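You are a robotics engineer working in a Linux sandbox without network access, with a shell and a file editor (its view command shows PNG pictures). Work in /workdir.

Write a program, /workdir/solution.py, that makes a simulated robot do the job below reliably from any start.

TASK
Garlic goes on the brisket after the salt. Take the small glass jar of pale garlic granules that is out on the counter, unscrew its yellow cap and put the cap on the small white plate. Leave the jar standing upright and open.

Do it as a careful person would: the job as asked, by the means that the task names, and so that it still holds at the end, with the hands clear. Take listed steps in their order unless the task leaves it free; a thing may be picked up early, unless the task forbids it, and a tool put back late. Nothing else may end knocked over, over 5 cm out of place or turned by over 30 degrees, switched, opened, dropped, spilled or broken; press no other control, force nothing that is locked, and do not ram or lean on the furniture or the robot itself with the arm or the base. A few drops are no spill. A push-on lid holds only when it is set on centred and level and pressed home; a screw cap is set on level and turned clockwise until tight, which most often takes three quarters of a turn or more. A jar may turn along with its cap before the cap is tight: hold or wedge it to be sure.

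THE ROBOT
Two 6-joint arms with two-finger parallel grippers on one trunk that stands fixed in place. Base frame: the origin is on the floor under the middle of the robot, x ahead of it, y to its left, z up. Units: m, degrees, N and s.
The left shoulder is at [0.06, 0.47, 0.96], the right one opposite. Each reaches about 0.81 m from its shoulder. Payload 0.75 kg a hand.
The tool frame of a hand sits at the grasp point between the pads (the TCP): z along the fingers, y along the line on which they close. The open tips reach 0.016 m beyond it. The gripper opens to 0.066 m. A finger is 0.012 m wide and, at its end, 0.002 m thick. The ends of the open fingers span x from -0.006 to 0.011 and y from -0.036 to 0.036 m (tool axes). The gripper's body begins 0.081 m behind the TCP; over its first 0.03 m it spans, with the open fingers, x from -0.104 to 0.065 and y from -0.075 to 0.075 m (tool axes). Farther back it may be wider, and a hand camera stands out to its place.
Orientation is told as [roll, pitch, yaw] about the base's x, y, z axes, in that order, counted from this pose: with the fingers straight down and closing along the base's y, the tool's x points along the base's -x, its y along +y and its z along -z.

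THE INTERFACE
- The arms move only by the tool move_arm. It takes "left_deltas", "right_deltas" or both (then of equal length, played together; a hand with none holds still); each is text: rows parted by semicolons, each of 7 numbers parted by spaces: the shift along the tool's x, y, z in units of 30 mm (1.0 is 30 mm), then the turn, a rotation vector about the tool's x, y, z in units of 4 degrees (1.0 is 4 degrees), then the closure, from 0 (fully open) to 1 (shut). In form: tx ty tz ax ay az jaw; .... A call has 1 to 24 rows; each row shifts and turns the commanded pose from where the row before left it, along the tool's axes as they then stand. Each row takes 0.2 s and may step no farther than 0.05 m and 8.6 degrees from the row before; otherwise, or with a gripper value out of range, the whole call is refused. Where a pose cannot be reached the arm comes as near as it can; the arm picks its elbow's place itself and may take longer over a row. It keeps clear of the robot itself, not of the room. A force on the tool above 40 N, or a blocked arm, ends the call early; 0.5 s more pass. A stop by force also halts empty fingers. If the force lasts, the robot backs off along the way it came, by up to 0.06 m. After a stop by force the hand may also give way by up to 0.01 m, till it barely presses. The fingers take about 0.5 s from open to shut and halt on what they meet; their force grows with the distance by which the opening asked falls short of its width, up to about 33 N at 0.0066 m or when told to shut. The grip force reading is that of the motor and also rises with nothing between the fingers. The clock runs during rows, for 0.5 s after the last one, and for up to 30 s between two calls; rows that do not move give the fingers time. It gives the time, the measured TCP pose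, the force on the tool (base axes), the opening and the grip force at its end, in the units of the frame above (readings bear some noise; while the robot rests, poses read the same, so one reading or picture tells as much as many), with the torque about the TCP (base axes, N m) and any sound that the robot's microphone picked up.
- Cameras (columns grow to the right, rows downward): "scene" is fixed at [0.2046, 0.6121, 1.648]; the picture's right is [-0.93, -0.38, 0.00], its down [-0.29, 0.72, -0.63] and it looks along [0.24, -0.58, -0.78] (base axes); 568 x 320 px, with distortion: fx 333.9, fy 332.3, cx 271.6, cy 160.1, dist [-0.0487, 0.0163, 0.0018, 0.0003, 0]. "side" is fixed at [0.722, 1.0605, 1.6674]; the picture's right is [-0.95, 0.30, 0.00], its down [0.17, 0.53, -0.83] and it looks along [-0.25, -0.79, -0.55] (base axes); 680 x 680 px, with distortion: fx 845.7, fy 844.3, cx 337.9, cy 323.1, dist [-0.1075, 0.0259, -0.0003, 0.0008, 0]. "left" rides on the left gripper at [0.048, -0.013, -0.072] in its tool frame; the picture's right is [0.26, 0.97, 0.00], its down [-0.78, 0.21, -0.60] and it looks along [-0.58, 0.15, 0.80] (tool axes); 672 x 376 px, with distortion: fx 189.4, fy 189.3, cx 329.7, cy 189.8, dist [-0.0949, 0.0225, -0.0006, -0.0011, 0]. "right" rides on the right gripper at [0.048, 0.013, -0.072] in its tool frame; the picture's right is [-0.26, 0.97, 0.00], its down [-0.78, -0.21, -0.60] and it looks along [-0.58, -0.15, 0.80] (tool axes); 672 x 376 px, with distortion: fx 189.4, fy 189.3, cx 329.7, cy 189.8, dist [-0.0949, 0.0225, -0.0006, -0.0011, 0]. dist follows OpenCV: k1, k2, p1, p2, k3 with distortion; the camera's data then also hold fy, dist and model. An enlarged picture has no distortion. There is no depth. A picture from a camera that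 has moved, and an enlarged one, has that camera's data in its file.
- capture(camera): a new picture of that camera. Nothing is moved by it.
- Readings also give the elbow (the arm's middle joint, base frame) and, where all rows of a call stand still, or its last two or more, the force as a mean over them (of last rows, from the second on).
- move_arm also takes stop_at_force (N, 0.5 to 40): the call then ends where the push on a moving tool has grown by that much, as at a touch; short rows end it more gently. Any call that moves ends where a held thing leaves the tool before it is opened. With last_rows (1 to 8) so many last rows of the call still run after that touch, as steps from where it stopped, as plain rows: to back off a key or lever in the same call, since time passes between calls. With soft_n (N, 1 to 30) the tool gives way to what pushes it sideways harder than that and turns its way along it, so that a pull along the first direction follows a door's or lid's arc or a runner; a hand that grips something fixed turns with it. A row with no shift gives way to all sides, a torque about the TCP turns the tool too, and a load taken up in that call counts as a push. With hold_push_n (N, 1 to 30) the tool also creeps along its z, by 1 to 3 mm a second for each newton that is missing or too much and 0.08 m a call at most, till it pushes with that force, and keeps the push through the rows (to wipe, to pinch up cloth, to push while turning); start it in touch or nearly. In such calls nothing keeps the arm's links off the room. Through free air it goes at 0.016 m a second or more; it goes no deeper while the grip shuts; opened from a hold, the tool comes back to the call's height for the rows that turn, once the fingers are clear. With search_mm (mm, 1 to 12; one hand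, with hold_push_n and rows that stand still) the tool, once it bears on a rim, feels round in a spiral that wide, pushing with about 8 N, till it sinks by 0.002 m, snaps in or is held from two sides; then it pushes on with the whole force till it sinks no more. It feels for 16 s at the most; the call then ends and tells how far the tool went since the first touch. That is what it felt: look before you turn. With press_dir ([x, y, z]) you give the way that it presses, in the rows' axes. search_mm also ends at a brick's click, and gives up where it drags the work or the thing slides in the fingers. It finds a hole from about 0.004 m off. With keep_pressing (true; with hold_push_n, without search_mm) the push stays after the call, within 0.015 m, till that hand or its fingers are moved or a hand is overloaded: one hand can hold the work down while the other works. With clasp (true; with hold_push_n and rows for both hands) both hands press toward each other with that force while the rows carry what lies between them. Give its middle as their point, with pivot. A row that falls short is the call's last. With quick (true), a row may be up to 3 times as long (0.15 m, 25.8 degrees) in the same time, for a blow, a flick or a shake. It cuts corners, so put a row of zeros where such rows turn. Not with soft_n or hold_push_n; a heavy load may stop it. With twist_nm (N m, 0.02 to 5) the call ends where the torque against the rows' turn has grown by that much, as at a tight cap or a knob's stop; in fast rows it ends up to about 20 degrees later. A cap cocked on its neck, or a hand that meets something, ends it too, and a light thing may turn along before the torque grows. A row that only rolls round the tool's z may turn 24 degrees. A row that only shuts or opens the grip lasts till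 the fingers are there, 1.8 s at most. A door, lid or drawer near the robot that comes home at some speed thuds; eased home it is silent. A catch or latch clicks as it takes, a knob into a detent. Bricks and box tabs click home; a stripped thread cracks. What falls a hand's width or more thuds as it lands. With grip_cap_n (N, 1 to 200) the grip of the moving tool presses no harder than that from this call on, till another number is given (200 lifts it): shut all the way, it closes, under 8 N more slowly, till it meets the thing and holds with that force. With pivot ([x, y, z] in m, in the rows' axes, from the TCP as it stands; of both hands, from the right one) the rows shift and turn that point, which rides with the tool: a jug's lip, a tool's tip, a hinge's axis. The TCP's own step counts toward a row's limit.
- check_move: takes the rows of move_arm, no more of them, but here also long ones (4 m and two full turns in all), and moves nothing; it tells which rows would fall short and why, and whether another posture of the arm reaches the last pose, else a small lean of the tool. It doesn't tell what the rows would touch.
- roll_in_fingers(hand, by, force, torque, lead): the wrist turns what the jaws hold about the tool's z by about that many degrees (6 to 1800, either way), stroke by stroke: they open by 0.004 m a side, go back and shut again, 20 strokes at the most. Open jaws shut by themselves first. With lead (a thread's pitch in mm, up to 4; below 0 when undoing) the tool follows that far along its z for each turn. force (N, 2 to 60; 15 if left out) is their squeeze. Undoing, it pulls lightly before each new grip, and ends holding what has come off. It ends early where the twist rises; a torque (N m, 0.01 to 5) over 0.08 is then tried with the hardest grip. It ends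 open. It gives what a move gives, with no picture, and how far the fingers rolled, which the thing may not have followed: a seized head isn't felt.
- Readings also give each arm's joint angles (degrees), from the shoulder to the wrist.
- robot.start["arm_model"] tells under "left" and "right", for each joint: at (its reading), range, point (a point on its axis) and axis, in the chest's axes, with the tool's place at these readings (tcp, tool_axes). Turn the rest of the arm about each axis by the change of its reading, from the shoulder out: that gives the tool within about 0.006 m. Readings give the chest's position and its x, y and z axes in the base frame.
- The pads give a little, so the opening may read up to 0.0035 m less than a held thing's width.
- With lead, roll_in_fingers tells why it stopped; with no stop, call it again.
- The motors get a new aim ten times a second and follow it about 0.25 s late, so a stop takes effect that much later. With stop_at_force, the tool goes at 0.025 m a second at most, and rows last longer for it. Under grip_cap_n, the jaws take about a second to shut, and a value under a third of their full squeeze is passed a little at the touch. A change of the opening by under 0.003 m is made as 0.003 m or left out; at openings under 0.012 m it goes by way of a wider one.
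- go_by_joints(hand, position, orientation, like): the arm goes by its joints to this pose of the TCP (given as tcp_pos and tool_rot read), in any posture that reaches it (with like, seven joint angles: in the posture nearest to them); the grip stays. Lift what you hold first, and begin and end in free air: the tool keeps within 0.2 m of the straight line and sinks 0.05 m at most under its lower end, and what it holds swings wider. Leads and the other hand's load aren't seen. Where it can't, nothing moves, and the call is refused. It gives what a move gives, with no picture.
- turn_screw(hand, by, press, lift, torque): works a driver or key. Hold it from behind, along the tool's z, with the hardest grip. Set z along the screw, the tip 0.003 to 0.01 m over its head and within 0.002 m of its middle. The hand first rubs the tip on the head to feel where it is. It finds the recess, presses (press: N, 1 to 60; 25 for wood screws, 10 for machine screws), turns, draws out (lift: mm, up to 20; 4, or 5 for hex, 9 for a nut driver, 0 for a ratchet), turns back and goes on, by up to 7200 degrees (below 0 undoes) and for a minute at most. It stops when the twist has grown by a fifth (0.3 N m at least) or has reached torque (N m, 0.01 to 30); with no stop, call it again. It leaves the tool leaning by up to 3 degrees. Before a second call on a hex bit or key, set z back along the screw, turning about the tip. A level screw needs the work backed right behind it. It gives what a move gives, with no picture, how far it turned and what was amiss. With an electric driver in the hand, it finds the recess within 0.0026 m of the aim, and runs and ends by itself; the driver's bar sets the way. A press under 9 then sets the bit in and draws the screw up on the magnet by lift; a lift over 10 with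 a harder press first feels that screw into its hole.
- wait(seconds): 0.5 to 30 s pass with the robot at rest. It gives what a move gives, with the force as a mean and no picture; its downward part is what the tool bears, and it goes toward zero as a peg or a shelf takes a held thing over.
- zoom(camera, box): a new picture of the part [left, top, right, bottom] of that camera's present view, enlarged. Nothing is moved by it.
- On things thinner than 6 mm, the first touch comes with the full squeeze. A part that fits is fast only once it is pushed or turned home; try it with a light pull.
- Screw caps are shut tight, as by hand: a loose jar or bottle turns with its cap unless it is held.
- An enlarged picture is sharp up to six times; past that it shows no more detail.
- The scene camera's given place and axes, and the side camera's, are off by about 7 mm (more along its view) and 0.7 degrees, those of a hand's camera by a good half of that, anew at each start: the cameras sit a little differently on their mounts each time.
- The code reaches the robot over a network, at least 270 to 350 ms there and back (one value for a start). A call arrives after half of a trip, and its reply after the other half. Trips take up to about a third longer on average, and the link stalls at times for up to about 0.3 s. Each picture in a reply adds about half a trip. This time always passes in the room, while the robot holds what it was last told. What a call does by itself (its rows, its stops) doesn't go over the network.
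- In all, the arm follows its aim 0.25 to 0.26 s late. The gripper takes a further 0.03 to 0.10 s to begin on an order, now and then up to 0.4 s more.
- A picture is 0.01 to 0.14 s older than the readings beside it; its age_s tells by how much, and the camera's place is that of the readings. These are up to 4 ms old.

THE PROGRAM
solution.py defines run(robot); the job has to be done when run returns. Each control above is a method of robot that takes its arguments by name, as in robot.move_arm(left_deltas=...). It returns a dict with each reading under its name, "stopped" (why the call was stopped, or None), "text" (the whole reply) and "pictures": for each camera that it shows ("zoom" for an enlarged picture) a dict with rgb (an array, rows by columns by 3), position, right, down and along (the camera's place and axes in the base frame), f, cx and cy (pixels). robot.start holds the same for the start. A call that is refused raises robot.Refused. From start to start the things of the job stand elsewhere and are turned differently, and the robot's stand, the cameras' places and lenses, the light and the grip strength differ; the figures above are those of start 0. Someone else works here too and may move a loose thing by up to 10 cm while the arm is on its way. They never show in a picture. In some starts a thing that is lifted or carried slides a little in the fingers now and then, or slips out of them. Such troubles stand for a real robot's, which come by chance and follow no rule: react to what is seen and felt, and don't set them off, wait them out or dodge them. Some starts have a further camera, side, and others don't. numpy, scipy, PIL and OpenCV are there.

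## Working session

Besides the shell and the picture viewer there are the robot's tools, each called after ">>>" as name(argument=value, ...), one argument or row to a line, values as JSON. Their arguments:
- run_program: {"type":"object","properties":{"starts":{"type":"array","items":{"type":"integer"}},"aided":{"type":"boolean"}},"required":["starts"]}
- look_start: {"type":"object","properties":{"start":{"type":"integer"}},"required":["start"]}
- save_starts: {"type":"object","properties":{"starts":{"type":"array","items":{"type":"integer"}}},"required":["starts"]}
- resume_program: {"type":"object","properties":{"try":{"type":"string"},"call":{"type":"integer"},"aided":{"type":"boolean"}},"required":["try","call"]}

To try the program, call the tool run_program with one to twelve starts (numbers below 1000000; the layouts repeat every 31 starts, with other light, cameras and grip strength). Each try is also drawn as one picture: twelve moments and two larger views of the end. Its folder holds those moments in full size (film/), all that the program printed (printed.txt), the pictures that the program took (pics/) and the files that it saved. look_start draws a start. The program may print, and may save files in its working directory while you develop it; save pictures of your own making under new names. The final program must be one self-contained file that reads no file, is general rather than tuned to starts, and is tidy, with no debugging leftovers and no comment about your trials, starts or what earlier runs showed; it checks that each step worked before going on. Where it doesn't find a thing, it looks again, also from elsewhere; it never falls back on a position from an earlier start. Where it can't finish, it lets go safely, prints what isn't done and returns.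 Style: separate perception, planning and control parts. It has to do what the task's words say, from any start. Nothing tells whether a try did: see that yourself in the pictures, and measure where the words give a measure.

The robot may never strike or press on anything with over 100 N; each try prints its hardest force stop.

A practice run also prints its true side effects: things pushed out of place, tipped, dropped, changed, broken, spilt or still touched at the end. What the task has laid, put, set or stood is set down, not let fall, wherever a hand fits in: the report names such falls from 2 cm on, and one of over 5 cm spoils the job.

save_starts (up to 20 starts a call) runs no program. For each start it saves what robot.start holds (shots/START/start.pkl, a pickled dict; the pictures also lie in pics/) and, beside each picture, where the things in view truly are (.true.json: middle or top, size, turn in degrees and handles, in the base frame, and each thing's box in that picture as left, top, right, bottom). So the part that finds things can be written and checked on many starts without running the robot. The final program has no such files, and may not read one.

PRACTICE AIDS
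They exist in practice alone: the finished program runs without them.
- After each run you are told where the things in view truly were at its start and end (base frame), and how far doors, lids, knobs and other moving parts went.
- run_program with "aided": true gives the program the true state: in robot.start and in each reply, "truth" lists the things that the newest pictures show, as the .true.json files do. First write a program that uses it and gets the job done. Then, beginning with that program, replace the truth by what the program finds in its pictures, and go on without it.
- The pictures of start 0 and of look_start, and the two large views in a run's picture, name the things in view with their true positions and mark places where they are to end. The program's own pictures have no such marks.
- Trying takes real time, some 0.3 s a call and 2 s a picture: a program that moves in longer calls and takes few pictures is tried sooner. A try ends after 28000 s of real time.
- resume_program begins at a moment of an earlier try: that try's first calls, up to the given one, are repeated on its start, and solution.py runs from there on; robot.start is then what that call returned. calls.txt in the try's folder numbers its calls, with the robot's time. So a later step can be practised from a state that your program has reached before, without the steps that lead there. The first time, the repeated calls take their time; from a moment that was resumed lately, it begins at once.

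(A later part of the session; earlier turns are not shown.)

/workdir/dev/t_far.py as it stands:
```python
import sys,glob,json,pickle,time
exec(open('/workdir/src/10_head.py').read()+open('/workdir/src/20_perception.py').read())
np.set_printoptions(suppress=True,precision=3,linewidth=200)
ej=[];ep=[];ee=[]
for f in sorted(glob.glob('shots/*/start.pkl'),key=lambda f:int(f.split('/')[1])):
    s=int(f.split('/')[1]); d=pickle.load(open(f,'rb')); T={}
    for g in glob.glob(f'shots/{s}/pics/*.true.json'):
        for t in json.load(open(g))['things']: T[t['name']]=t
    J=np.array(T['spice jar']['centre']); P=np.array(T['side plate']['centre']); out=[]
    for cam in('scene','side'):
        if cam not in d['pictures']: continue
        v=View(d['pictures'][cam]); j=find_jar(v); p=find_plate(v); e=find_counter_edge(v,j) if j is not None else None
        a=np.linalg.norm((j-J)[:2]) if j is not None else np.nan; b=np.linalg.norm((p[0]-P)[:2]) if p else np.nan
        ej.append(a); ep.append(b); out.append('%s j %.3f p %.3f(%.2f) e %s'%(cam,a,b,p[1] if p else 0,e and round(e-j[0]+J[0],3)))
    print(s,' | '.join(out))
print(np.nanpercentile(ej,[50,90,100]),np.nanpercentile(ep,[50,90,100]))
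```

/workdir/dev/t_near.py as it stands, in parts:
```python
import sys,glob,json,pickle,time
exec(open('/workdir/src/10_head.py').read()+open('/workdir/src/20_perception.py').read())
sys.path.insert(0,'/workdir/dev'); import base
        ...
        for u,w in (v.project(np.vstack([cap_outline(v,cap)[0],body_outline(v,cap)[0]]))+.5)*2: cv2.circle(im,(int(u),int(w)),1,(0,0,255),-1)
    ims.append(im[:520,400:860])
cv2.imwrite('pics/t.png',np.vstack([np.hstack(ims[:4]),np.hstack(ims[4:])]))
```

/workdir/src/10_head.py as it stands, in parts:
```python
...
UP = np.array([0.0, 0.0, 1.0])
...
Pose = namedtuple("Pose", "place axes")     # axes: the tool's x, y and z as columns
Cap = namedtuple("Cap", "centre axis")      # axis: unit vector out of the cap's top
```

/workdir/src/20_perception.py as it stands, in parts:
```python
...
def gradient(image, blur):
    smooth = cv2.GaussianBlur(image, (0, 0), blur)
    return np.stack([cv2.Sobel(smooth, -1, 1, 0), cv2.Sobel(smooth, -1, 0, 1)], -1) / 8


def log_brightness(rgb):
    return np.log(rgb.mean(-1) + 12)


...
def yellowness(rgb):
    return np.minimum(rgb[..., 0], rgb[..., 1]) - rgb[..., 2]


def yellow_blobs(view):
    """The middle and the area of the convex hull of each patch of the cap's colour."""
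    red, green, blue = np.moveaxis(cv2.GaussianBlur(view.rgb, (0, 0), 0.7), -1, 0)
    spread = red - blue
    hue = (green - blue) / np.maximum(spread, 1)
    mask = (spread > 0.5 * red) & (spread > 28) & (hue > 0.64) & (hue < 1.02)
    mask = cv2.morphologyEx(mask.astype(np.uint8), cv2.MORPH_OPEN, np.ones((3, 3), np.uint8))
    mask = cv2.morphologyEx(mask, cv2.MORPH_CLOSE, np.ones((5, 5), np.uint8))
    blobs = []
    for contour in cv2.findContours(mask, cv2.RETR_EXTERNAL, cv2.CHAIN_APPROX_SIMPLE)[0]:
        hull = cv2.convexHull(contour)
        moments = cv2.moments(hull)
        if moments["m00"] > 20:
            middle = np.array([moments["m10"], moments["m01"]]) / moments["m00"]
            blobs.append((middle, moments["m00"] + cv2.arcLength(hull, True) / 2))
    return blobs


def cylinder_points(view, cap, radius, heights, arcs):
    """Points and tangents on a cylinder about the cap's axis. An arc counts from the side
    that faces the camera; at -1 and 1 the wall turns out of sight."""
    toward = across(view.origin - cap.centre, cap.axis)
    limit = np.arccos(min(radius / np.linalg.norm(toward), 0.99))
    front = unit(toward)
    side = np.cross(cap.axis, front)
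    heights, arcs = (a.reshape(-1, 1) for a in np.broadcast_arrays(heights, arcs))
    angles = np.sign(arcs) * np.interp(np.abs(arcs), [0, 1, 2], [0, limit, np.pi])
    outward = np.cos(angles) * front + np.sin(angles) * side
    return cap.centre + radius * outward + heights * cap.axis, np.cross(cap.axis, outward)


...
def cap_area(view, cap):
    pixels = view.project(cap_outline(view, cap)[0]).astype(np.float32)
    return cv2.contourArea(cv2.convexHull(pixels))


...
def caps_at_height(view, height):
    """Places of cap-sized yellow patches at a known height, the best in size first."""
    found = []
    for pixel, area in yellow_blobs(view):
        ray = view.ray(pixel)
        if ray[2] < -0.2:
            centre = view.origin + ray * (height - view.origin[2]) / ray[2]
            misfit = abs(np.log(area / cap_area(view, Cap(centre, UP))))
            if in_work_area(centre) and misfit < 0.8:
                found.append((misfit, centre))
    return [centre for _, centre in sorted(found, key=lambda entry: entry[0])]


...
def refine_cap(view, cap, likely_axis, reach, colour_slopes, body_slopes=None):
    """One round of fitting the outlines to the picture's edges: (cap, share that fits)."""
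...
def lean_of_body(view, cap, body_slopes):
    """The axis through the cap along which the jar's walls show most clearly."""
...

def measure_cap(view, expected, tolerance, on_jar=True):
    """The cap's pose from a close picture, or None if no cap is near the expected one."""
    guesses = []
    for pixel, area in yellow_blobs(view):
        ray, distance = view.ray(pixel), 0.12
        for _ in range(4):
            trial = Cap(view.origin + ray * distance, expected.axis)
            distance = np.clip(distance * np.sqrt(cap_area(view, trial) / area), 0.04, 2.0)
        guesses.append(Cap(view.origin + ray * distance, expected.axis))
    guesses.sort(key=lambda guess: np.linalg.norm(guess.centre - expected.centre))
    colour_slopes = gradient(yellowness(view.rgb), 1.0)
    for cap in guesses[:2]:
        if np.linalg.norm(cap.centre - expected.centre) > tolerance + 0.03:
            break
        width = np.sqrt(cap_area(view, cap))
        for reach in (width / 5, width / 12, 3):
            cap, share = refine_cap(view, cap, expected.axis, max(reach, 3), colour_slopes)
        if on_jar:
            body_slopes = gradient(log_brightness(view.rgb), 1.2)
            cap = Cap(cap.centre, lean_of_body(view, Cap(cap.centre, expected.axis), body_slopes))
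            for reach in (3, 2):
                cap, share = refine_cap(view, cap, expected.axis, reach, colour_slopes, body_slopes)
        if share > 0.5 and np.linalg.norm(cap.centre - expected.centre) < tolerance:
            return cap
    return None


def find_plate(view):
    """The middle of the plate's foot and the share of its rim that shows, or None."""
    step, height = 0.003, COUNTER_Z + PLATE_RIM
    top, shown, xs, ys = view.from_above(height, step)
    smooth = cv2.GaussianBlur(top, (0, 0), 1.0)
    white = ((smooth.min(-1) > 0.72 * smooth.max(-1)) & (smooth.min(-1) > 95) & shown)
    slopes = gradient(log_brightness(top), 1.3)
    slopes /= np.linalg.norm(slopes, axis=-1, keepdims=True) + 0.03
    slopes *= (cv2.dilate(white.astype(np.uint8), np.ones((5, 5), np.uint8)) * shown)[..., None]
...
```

View /workdir/pics/t.png

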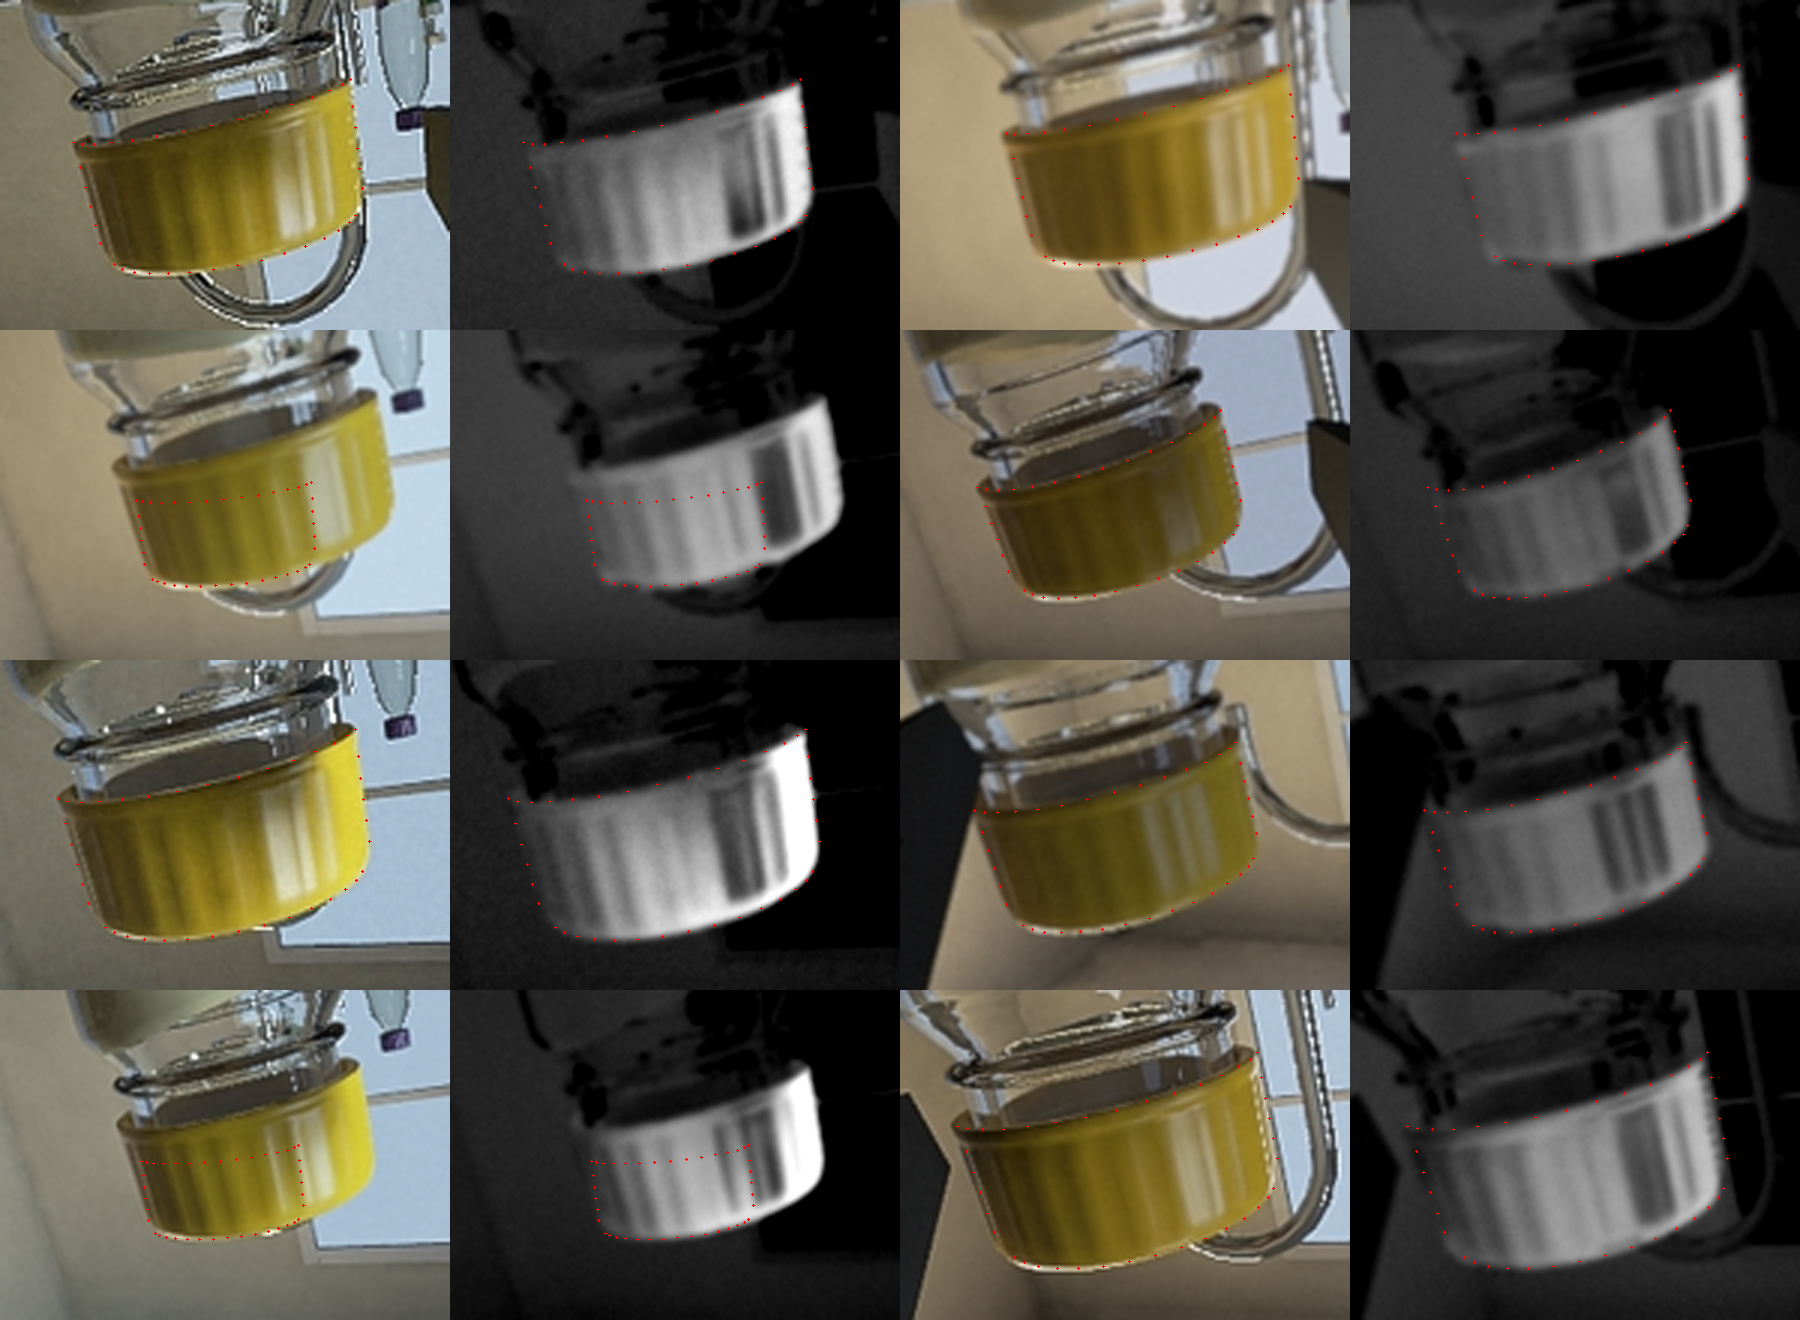

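```bash
cd /workdir; python3 - <<'E'
s=open('src/20_perception.py').read()
i=s.index('def yellow_blobs'); j=s.index('def cylinder_points')
s=s[:i]+'''def yellow_patches(view):
    """Convex hulls of the patches of the cap's colour. A highlight may cut a cap in two, so
    patches that lie close together are also given as one."""
    red, green, blue = np.moveaxis(cv2.GaussianBlur(view.rgb, (0, 0), 0.7), -1, 0)
    spread = red - blue
    hue = (green - blue) / np.maximum(spread, 1)
    mask = (spread > 0.5 * red) & (spread > 24) & (hue > 0.62) & (hue < 1.04)
    mask = cv2.morphologyEx(mask.astype(np.uint8), cv2.MORPH_OPEN, np.ones((3, 3), np.uint8))
    contours = cv2.findContours(mask, cv2.RETR_EXTERNAL, cv2.CHAIN_APPROX_SIMPLE)[0]
    hulls = [cv2.convexHull(c) for c in contours if cv2.contourArea(c) > 8]
    grown = np.zeros_like(mask)
    for hull in hulls:
        cv2.fillConvexPoly(grown, hull, 1)
        cv2.polylines(grown, [hull], True, 1, int(2 + 0.5 * np.sqrt(cv2.contourArea(hull))))
    labels = cv2.connectedComponents(grown)[1]
    groups = {}
    for hull in hulls:
        groups.setdefault(labels[hull[0, 0, 1], hull[0, 0, 0]], []).append(hull)
    hulls += [cv2.convexHull(np.vstack(group)) for group in groups.values() if len(group) > 1]
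    patches = []
    for hull in hulls:
        moments = cv2.moments(hull)
        if moments["m00"] > 20:
            patches.append(Patch(np.array([moments["m10"], moments["m01"]]) / moments["m00"],
                                 moments["m00"] + cv2.arcLength(hull, True) / 2, hull))
    return patches


'''+s[j:]
s=s.replace('''    for pixel, area in yellow_blobs(view):
        ray = view.ray(pixel)
        if ray''','''    for patch in yellow_patches(view):
        ray = view.ray(patch.middle)
        if ray''').replace('np.log(area / cap_area(view, Cap(centre, UP)))','np.log(patch.area / cap_area(view, Cap(centre, UP)))')
i=s.index('def measure_cap'); j=s.index('def find_plate')
s=s[:i]+'''def cap_of_patch(view, patch, axis):
    """The cap with that axis which would show as large as a patch, and where it does."""
    ray, distance = view.ray(patch.middle), 0.12
    for _ in range(4):
        ratio = cap_area(view, Cap(view.origin + ray * distance, axis)) / patch.area
        distance = np.clip(distance * np.sqrt(ratio), 0.04, 2.0)
    return Cap(view.origin + ray * distance, axis)


def measure_cap(view, expected, tolerance, on_jar=True):
    """The cap's pose from a close picture, or None if no cap is near the expected one."""
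    colour_slopes = gradient(yellowness(view.rgb), 1.0)
    best, best_share = None, 0.45
    for patch in sorted(yellow_patches(view), key=lambda patch: -patch.area)[:6]:
        cap = cap_of_patch(view, patch, expected.axis)
        if np.linalg.norm(cap.centre - expected.centre) > tolerance + 0.02:
            continue
        shape = cv2.fillConvexPoly(np.zeros(view.rgb.shape[:2], np.float32), patch.hull, 1.0)
        cap, _ = refine_cap(view, cap, expected.axis, np.sqrt(patch.area) / 5, gradient(shape, 1.5))
        for reach in (5, 3):
            cap, share = refine_cap(view, cap, expected.axis, reach, colour_slopes)
        if share > best_share and np.linalg.norm(cap.centre - expected.centre) < tolerance:
            best, best_share = cap, share
    if best is not None and on_jar:
        body_slopes = gradient(log_brightness(view.rgb), 1.2)
        best = Cap(best.centre, lean_of_body(view, Cap(best.centre, expected.axis), body_slopes))
        for reach in (3, 2):
            best, _ = refine_cap(view, best, expected.axis, reach, colour_slopes, body_slopes)
    return best


'''+s[j:]
open('src/20_perception.py','w').write(s)
h=open('src/10_head.py').read()
h=h.replace('''out of the cap's top
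''','''out of the cap's top
Patch = namedtuple("Patch", "middle area hull")
''')
open('src/10_head.py','w').write(h)
E
sed -i 's/ims.append(im\[:520,400:860\])/ims.append(im[:640,400:860])/' dev/t_near.py; python3 dev/t_near.py | sed 's/.*cap/cap/'; python3 dev/t_far.py | tail -1
```

```text
cap (array([-8.6,  4.6, -7.3]), array([ 0.3, -2.1, -1.1])) 0.79
cap (array([-16.1,  11. , -15. ]), array([ 0.3, -5.8, -1.1])) 0.73
cap (array([-7.1,  9.8,  1.6]), array([-0.5, -0.1,  1.7])) 0.45
cap (array([-3.9,  4.4, -0.3]), array([-1.1,  1.3,  4.2])) 0.36
cap (array([-7.1, -0.5, -6.7]), array([ 0.6,  7.4, -2.2])) 0.37
cap (array([ 19.7, -17.8,  14.1]), array([ 0.7,  3.5, -2.8])) 0.47
cap (array([-5.1,  2.8,  0. ]), array([ 0. , -0.7, -0. ])) 0.55
cap (array([ 11. , -13.8,   5. ]), array([ 0.5,  0. , -1.7])) 0.59
[0.01  0.021 0.048] [0.009 0.02  0.036]
```

View /workdir/pics/t.png

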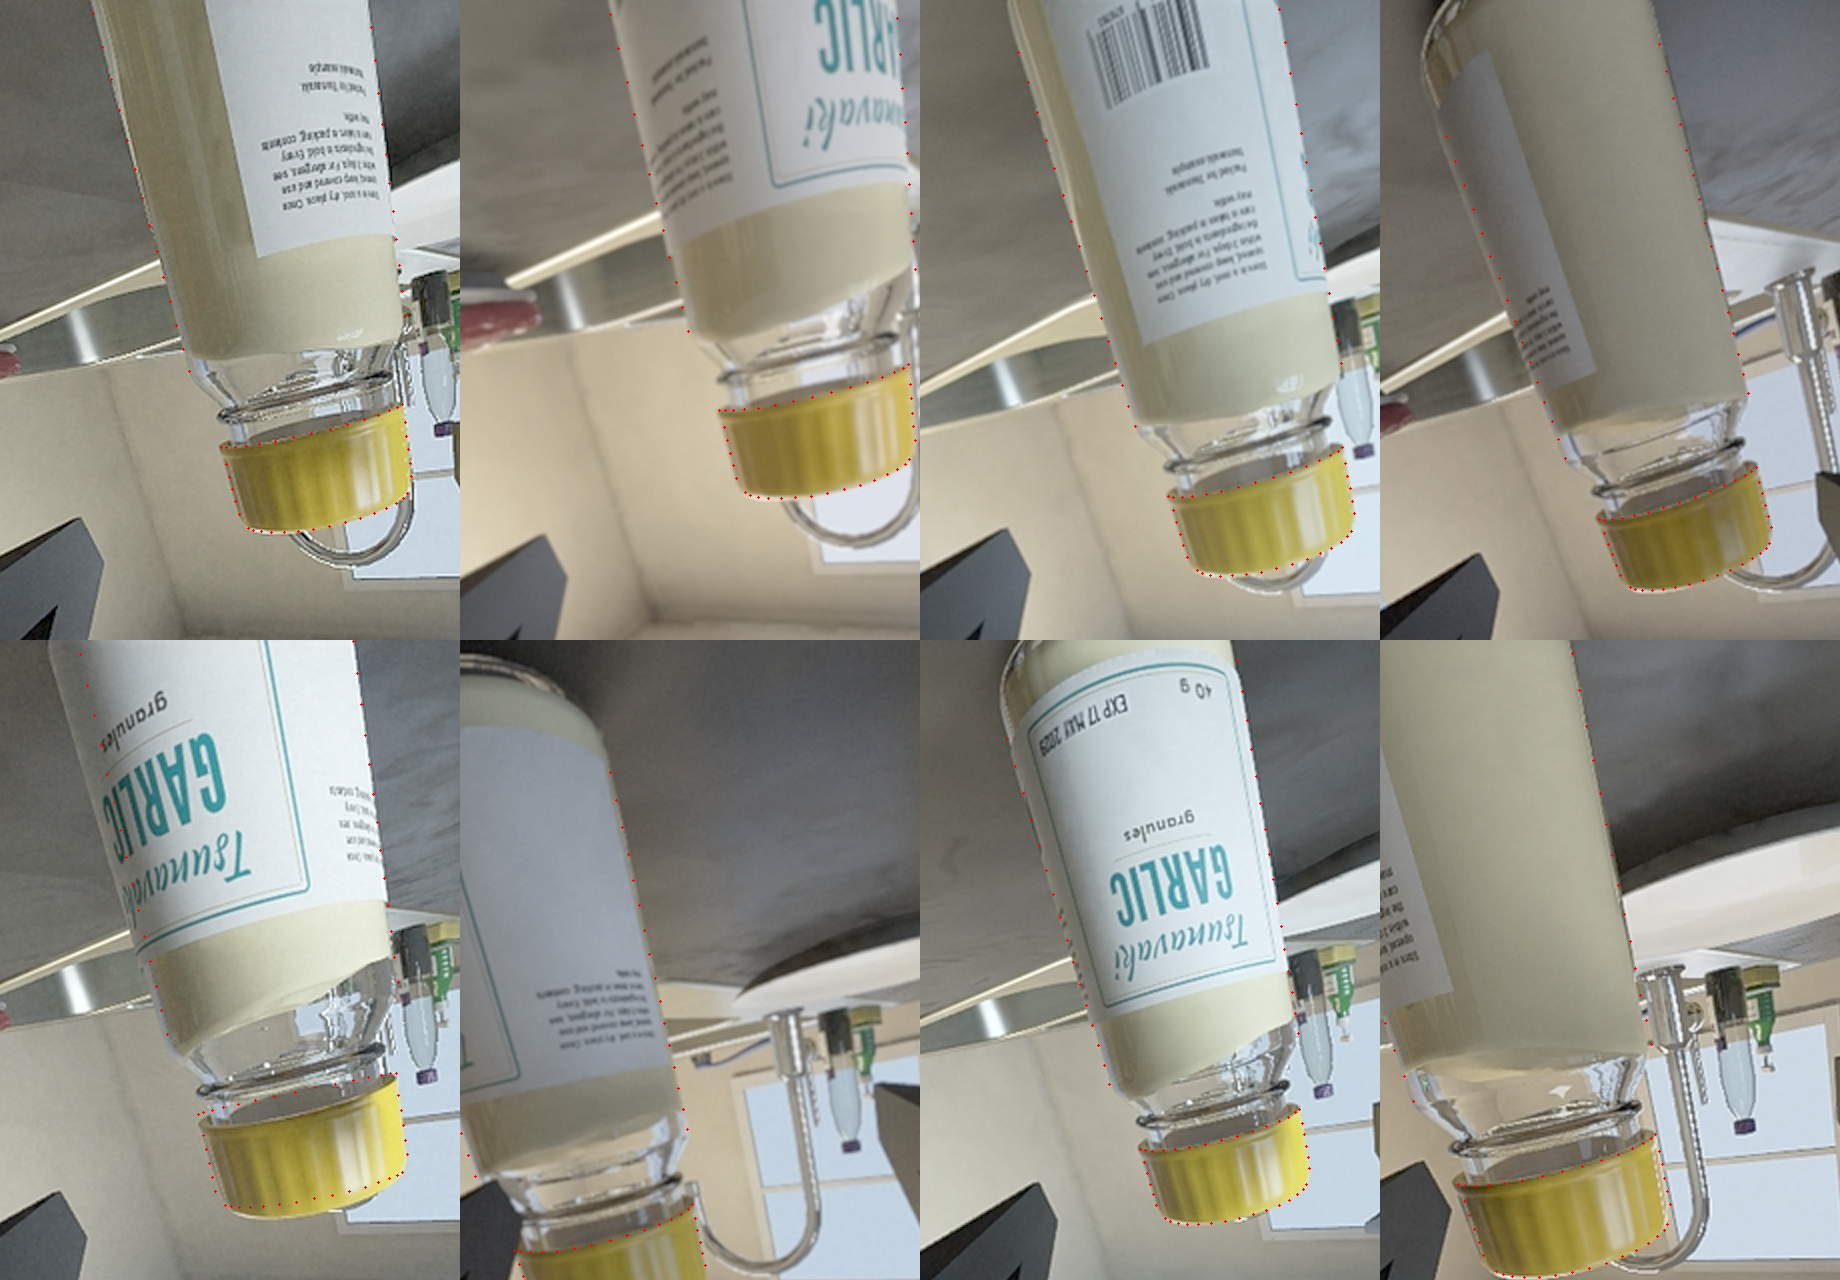

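```bash
cd /workdir; ls; ls src dev runs; cat src/10_head.py; cat src/20_perception.py
```

```text
dev
pics
runs
shots
solution.py
src
start0
summ.py
dev:
M.npy
base.py
fm.py
fm2.py
geo.py
st.py
t_far.py
t_near.py
t_near2.py
tips.py
v.py

runs:
003_start2
004_start2
005_start12
005_start13
005_start18
005_start22
005_start25
005_start3
005_start5
005_start8

src:
10_head.py
20_perception.py
"""Open the jar of garlic granules and put its cap on the small white plate.

The right hand takes the jar from the side and holds it, just over the counter, where
the left hand can get above it. The left hand unscrews the cap stroke by stroke and sets
it on the plate, and the right hand stands the jar up again. The arms' readings are off
by some degrees, so every grip is guided by the gripping hand's own camera.
"""
from collections import namedtuple

import cv2
import numpy as np
from scipy.optimize import least_squares
from scipy.spatial.transform import Rotation

# Lengths are in metres and angles in degrees.
UP = np.array([0.0, 0.0, 1.0])
COUNTER_Z = 0.91
WORK_AREA = ((0.24, 0.74), (-0.46, 0.54))   # the stretch of counter before the robot (x, y)
JAR_RADIUS = 0.0215
CAP_HEIGHT = 0.094                          # of the cap's middle over the jar's foot
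CAP_RADIUS = 0.0195
CAP_HALF = 0.009
PLATE_RADIUS = 0.099
PLATE_RIM = 0.02
PLATE_FLOOR = 0.005


def unit(vector):
    return vector / np.linalg.norm(vector, axis=-1, keepdims=True)


def turn(axis, degrees):
    return Rotation.from_rotvec(unit(np.asarray(axis, float)) * np.radians(degrees)).as_matrix()


def angle_between(a, b):
    return np.degrees(np.arccos(np.clip(unit(a) @ unit(b), -1.0, 1.0)))


def heading(degrees):
    return np.array([np.cos(np.radians(degrees)), np.sin(np.radians(degrees)), 0.0])


def bearing(vector):
    return np.degrees(np.arctan2(vector[1], vector[0]))


def across(vector, axis):
    """The part of a vector that is square to a unit axis."""
    return vector - axis * (vector @ axis)


Pose = namedtuple("Pose", "place axes")     # axes: the tool's x, y and z as columns
Cap = namedtuple("Cap", "centre axis")      # axis: unit vector out of the cap's top
Patch = namedtuple("Patch", "middle area hull")


# ------------------------------------------------------------------------------------
# Perception
# ------------------------------------------------------------------------------------

class View:
    """A picture and its camera, in the base frame; shift corrects the camera's place."""

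    def __init__(self, picture, shift=0.0):
        self.rgb = np.asarray(picture["rgb"], np.float32)
        self.origin = np.array(picture["position"], float) + shift
        self.axes = np.array([picture["right"], picture["down"], picture["along"]], float)
        self.focal = np.array([picture["f"], picture.get("fy", picture["f"])], float)
        self.middle = np.array([picture["cx"], picture["cy"]], float)
        self.lens = np.array(picture.get("dist", np.zeros(5)), float)
        self.size = np.array(self.rgb.shape[1::-1])

    def _distort(self, flat):
        k1, k2, p1, p2, k3 = self.lens
        x, y = flat[..., 0], flat[..., 1]
        r2 = x * x + y * y
        gain = 1 + r2 * (k1 + r2 * (k2 + r2 * k3))
        return np.stack([x * gain + 2 * p1 * x * y + p2 * (r2 + 2 * x * x),
                         y * gain + 2 * p2 * x * y + p1 * (r2 + 2 * y * y)], -1)

    def project(self, points):
        local = (points - self.origin) @ self.axes.T
        flat = np.clip(local[..., :2] / np.maximum(local[..., 2:], 1e-6), -5, 5)
        return self._distort(flat) * self.focal + self.middle

    def ray(self, pixel):
        seen = (np.asarray(pixel, float) - self.middle) / self.focal
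        flat = seen.copy()
        for _ in range(20):
            flat += seen - self._distort(flat)
        return unit(np.append(flat, 1.0) @ self.axes)

    def shows(self, pixels):
        return np.all((pixels > 1) & (pixels < self.size - 2), axis=-1)

    def normals(self, points, tangents):
        """Pixels of points on edges, and the edges' normals in the picture."""
        pixels = self.project(points)
        along = unit(self.project(points + 1e-4 * tangents) - pixels + 1e-12)
        return pixels, np.stack([-along[..., 1], along[..., 0]], -1)

    def from_above(self, height, step):
        """The work area as a map (rows along y), taking all that shows to lie at a height."""
        xs, ys = (np.arange(low, high, step) for low, high in WORK_AREA)
        pixels = self.project(np.stack(np.broadcast_arrays(xs, ys[:, None], height), -1))
        return sample(self.rgb, pixels), self.shows(pixels), xs, ys


def sample(image, pixels):
    pixels = pixels.astype(np.float32)
    return cv2.remap(image, pixels[..., 0], pixels[..., 1], cv2.INTER_LINEAR,
                     borderMode=cv2.BORDER_REPLICATE)


def gradient(image, blur):
    smooth = cv2.GaussianBlur(image, (0, 0), blur)
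    return np.stack([cv2.Sobel(smooth, -1, 1, 0), cv2.Sobel(smooth, -1, 0, 1)], -1) / 8


def log_brightness(rgb):
    return np.log(rgb.mean(-1) + 12)


def slope_across(slopes, pixels, normals):
    return (sample(slopes, pixels) * normals).sum(-1)


def grid(*ranges):
    return np.stack(np.meshgrid(*ranges, indexing="ij"), -1).reshape(-1, len(ranges))


# The straight edges of a finger, in mm: tool x, distance outward from its tip, tool z.
FINGER_EDGES = np.array([
    [[9.5, 0.0, 15.7], [-1.1, 0.0, 15.9]],
    [[-1.1, 0.0, 15.9], [-22.9, 6.1, -45.0]],
    [[9.5, 0.0, 15.7], [18.6, 5.1, -35.0]],
    [[9.5, -0.3, 15.7], [17.7, 22.7, -30.0]],
    [[2.6, 1.8, -2.3], [10.5, 5.8, -42.0]],
    [[2.6, 1.8, -2.3], [-14.6, 6.6, -50.0]]]) / 1000


def camera_mount_error(view, tool, gap):
    """Where a hand's camera truly sits (tool axes), from how its open fingers show."""
    start, end = FINGER_EDGES[:, :1] + [0, gap / 2, 0], FINGER_EDGES[:, 1:] + [0, gap / 2, 0]
    points = (start + (end - start) * np.linspace(0.15, 0.85, 9)[:, None]).reshape(-1, 3)
    tangents = np.repeat(unit(end - start)[:, 0], 9, axis=0)
    points, tangents = (np.vstack([a, a * [1, -1, 1]]) @ tool.axes.T for a in (points, tangents))
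    points += tool.place
    _, normals = view.normals(points, tangents)
    best = np.zeros(3)
    for blur, span, step in ((2.5, 0.008, 0.001), (1.0, 0.0015, 0.0003)):
        steps = np.arange(-span, span + step / 2, step)
        shifts = best + grid(steps, steps, 2.5 * steps) @ view.axes
        slopes = gradient(log_brightness(view.rgb), blur)
        strength = np.abs(slope_across(slopes, view.project(points - shifts[:, None]), normals))
        best = shifts[np.sqrt(strength).mean(1).argmax()]
    return tool.axes.T @ best


def yellowness(rgb):
    return np.minimum(rgb[..., 0], rgb[..., 1]) - rgb[..., 2]


def yellow_patches(view):
    """Convex hulls of the patches of the cap's colour. A highlight may cut a cap in two, so
    patches that lie close together are also given as one."""
    red, green, blue = np.moveaxis(cv2.GaussianBlur(view.rgb, (0, 0), 0.7), -1, 0)
    spread = red - blue
    hue = (green - blue) / np.maximum(spread, 1)
    mask = (spread > 0.5 * red) & (spread > 24) & (hue > 0.62) & (hue < 1.04)
    mask = cv2.morphologyEx(mask.astype(np.uint8), cv2.MORPH_OPEN, np.ones((3, 3), np.uint8))
    contours = cv2.findContours(mask, cv2.RETR_EXTERNAL, cv2.CHAIN_APPROX_SIMPLE)[0]
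    hulls = [cv2.convexHull(c) for c in contours if cv2.contourArea(c) > 8]
    grown = np.zeros_like(mask)
    for hull in hulls:
        cv2.fillConvexPoly(grown, hull, 1)
        cv2.polylines(grown, [hull], True, 1, int(2 + 0.5 * np.sqrt(cv2.contourArea(hull))))
    labels = cv2.connectedComponents(grown)[1]
    groups = {}
    for hull in hulls:
        groups.setdefault(labels[hull[0, 0, 1], hull[0, 0, 0]], []).append(hull)
    hulls += [cv2.convexHull(np.vstack(group)) for group in groups.values() if len(group) > 1]
    patches = []
    for hull in hulls:
        moments = cv2.moments(hull)
        if moments["m00"] > 20:
            patches.append(Patch(np.array([moments["m10"], moments["m01"]]) / moments["m00"],
                                 moments["m00"] + cv2.arcLength(hull, True) / 2, hull))
    return patches


def cylinder_points(view, cap, radius, heights, arcs):
    """Points and tangents on a cylinder about the cap's axis. An arc counts from the side
    that faces the camera; at -1 and 1 the wall turns out of sight."""
    toward = across(view.origin - cap.centre, cap.axis)
    limit = np.arccos(min(radius / np.linalg.norm(toward), 0.99))
    front = unit(toward)
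    side = np.cross(cap.axis, front)
    heights, arcs = (a.reshape(-1, 1) for a in np.broadcast_arrays(heights, arcs))
    angles = np.sign(arcs) * np.interp(np.abs(arcs), [0, 1, 2], [0, limit, np.pi])
    outward = np.cos(angles) * front + np.sin(angles) * side
    return cap.centre + radius * outward + heights * cap.axis, np.cross(cap.axis, outward)


def wall_outline(view, cap, radius, heights):
    points, _ = cylinder_points(view, cap, radius, heights, np.array([[-1.0], [1.0]]))
    return points, np.broadcast_to(cap.axis, points.shape)


def cap_outline(view, cap):
    """Points and tangents round the yellow that a camera sees of the cap."""
    near = np.linspace(-0.85, 0.85, 15)
    far = np.concatenate([np.linspace(1.15, 1.97, 10), np.linspace(-1.97, -1.15, 10)])
    shows_top = (view.origin - cap.centre) @ cap.axis > CAP_HALF
    parts = [cylinder_points(view, cap, CAP_RADIUS, -CAP_HALF, near),
             cylinder_points(view, cap, CAP_RADIUS - 0.0014, CAP_HALF - 0.0004,
                             far if shows_top else near),
             wall_outline(view, cap, CAP_RADIUS - 0.0005, np.linspace(-0.005, 0.006, 5))]
    return tuple(np.vstack(part) for part in zip(*parts))


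def body_outline(view, cap):
    return wall_outline(view, cap, JAR_RADIUS, np.linspace(0.008, 0.07, 16) - CAP_HEIGHT)


def cap_area(view, cap):
    pixels = view.project(cap_outline(view, cap)[0]).astype(np.float32)
    return cv2.contourArea(cv2.convexHull(pixels))


def in_work_area(point):
    return all(low < value < high for value, (low, high) in zip(point, WORK_AREA))


def caps_at_height(view, height):
    """Places of cap-sized yellow patches at a known height, the best in size first."""
    found = []
    for patch in yellow_patches(view):
        ray = view.ray(patch.middle)
        if ray[2] < -0.2:
            centre = view.origin + ray * (height - view.origin[2]) / ray[2]
            misfit = abs(np.log(patch.area / cap_area(view, Cap(centre, UP))))
            if in_work_area(centre) and misfit < 0.8:
                found.append((misfit, centre))
    return [centre for _, centre in sorted(found, key=lambda entry: entry[0])]


def has_pale_body(view, cap):
    """Whether what stands under a cap is light and of little colour, as garlic is."""
    points, _ = cylinder_points(view, cap, JAR_RADIUS, np.linspace(0.015, 0.07, 8) - CAP_HEIGHT,
                                np.linspace(-0.5, 0.5, 5)[:, None])
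    colours = sample(view.rgb, view.project(points)[None])[0]
    pale = (colours.min(1) > 0.5 * colours.max(1)) & (colours.max(1) > 70)
    return pale.mean() > 0.5


def find_jar(view):
    """The foot of the closed garlic jar on the counter, or None."""
    for centre in caps_at_height(view, COUNTER_Z + CAP_HEIGHT):
        if has_pale_body(view, Cap(centre, UP)):
            return centre - CAP_HEIGHT * UP
    return None


def tilted(axis, by):
    """An axis leant by two small angles (radians) in directions square to it."""
    first = unit(np.cross(axis, np.eye(3)[np.abs(axis).argmin()]))
    return unit(axis + by[0] * first + by[1] * np.cross(axis, first))


def nearest_edges(view, slopes, outline, reach, inside=None):
    """The strongest edge within reach (pixels) across each outline point: its pixel, its
    normal and a weight. With inside given, only a fall away from that point counts."""
    pixels, normals = view.normals(*outline)
    if inside is not None:
        normals *= np.sign(((pixels - view.project(inside)) * normals).sum(1))[:, None]
    steps = np.arange(-reach, reach + 0.01, 0.25)
    probes = pixels[:, None] + normals[:, None] * steps[:, None]
    slope = slope_across(slopes, probes, normals[:, None])
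    strength = np.abs(slope) if inside is None else -slope
    peaks = strength.argmax(1)
    found = probes[np.arange(len(probes)), peaks]
    weights = np.clip(strength.max(1) / max(np.median(strength.max(1)), 1e-6), 0, 1)
    return found, normals, weights * view.shows(found) * (peaks > 0) * (peaks < len(steps) - 1)


def refine_cap(view, cap, likely_axis, reach, colour_slopes, body_slopes=None):
    """One round of fitting the outlines to the picture's edges: (cap, share that fits)."""
    outlines = [cap_outline]
    edges = [nearest_edges(view, colour_slopes, cap_outline(view, cap), reach, cap.centre)]
    if body_slopes is not None:
        outlines.append(body_outline)
        edges.append(nearest_edges(view, body_slopes, body_outline(view, cap), reach))
    found, normals, weights = (np.concatenate(part) for part in zip(*edges))

    def changed(change):
        return Cap(cap.centre + change[:3] / 1000, tilted(cap.axis, np.radians(change[3:])))

    def gaps(trial):
        points = np.vstack([outline(view, trial)[0] for outline in outlines])
        return ((view.project(points) - found) * normals).sum(1)

    def residuals(change):
        trial = changed(change)
        return np.concatenate([gaps(trial) * weights, np.degrees(trial.axis - likely_axis) / 6])

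    best = changed(least_squares(residuals, np.zeros(5), loss="cauchy",
                                 f_scale=max(0.7, reach / 5), max_nfev=8).x)
    fits = (np.abs(gaps(best)) < 1.5) & (weights > 0.25)
    return best, fits[:len(edges[0][0])].mean()


def lean_of_body(view, cap, body_slopes):
    """The axis through the cap along which the jar's walls show most clearly."""
    def clarity(axis):
        pixels, normals = view.normals(*body_outline(view, Cap(cap.centre, axis)))
        strength = np.abs(slope_across(body_slopes, pixels[None], normals))[0]
        return (np.sqrt(strength) * view.shows(pixels)).mean()

    leans = np.radians(np.arange(-9.0, 9.1, 1.0))
    return max((tilted(cap.axis, by) for by in grid(leans, leans)), key=clarity)


def cap_of_patch(view, patch, axis):
    """The cap with that axis which would show as large as a patch, and where it does."""
    ray, distance = view.ray(patch.middle), 0.12
    for _ in range(4):
        ratio = cap_area(view, Cap(view.origin + ray * distance, axis)) / patch.area
        distance = np.clip(distance * np.sqrt(ratio), 0.04, 2.0)
    return Cap(view.origin + ray * distance, axis)


def measure_cap(view, expected, tolerance, on_jar=True):
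    """The cap's pose from a close picture, or None if no cap is near the expected one."""
    colour_slopes = gradient(yellowness(view.rgb), 1.0)
    best, best_share = None, 0.45
    for patch in sorted(yellow_patches(view), key=lambda patch: -patch.area)[:6]:
        cap = cap_of_patch(view, patch, expected.axis)
        if np.linalg.norm(cap.centre - expected.centre) > tolerance + 0.02:
            continue
        shape = cv2.fillConvexPoly(np.zeros(view.rgb.shape[:2], np.float32), patch.hull, 1.0)
        cap, _ = refine_cap(view, cap, expected.axis, np.sqrt(patch.area) / 5, gradient(shape, 1.5))
        for reach in (5, 3):
            cap, share = refine_cap(view, cap, expected.axis, reach, colour_slopes)
        if share > best_share and np.linalg.norm(cap.centre - expected.centre) < tolerance:
            best, best_share = cap, share
    if best is not None and on_jar:
        body_slopes = gradient(log_brightness(view.rgb), 1.2)
        best = Cap(best.centre, lean_of_body(view, Cap(best.centre, expected.axis), body_slopes))
        for reach in (3, 2):
            best, _ = refine_cap(view, best, expected.axis, reach, colour_slopes, body_slopes)
    return best


def find_plate(view):
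    """The middle of the plate's foot and the share of its rim that shows, or None."""
    step, height = 0.003, COUNTER_Z + PLATE_RIM
    top, shown, xs, ys = view.from_above(height, step)
    smooth = cv2.GaussianBlur(top, (0, 0), 1.0)
    white = ((smooth.min(-1) > 0.72 * smooth.max(-1)) & (smooth.min(-1) > 95) & shown)
    slopes = gradient(log_brightness(top), 1.3)
    slopes /= np.linalg.norm(slopes, axis=-1, keepdims=True) + 0.03
    slopes *= (cv2.dilate(white.astype(np.uint8), np.ones((5, 5), np.uint8)) * shown)[..., None]
    offsets = np.stack(np.meshgrid(np.arange(-40, 41), np.arange(-40, 41)), -1) * step
    radii = np.linalg.norm(offsets, axis=-1)
    inward = -offsets / np.maximum(radii, step)[..., None]
    best = (0.0, None, None)

    def correlate(image, kernel):
        return cv2.filter2D(image.astype(np.float32), -1, kernel.astype(np.float32),
                            borderType=cv2.BORDER_CONSTANT)

    disc = radii < 0.085
    filled = correlate(white, disc / disc.sum())
    for radius in PLATE_RADIUS * np.arange(0.91, 1.1, 0.03):
        ring = np.exp(-((radii - radius) / step) ** 2)
        ring /= ring.sum()
        rim = sum(correlate(slopes[..., i], ring * inward[..., i]) for i in (0, 1)) * (filled > 0.2)
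        if rim.max() > best[0]:
            best = (rim.max(), np.unravel_index(rim.argmax(), rim.shape), radius)
    share, cell, radius = best
    if share < 0.3:
        return None
    return np.array([xs[cell[1]], ys[cell[0]], COUNTER_Z]), share


def find_counter_edge(view, jar):
    """The x of the counter's front edge: the first long line from the jar toward the robot."""
    top, shown, xs, ys = view.from_above(COUNTER_Z, 0.002)
    change = cv2.Sobel(cv2.GaussianBlur(np.log(top + 12), (0, 0), 1.0), -1, 1, 0) / 8
    rows = np.flatnonzero(np.abs(ys - jar[1] - 0.05) < 0.3)[::3, None]
    columns = np.flatnonzero(xs < jar[0] - JAR_RADIUS - 0.015)
    line = np.zeros(len(columns))
    for slant in np.linspace(-0.03, 0.03, 7):
        slanted = np.maximum(columns + np.rint(slant * (rows - rows.mean())).astype(int), 0)
        strip = change[rows, slanted] * shown[rows, slanted, None]
        line = np.maximum(line, np.abs(np.median(strip, axis=0)).max(-1))
    edges = columns[line > 0.022]
    return xs[edges[-1]] if len(edges) else None
```

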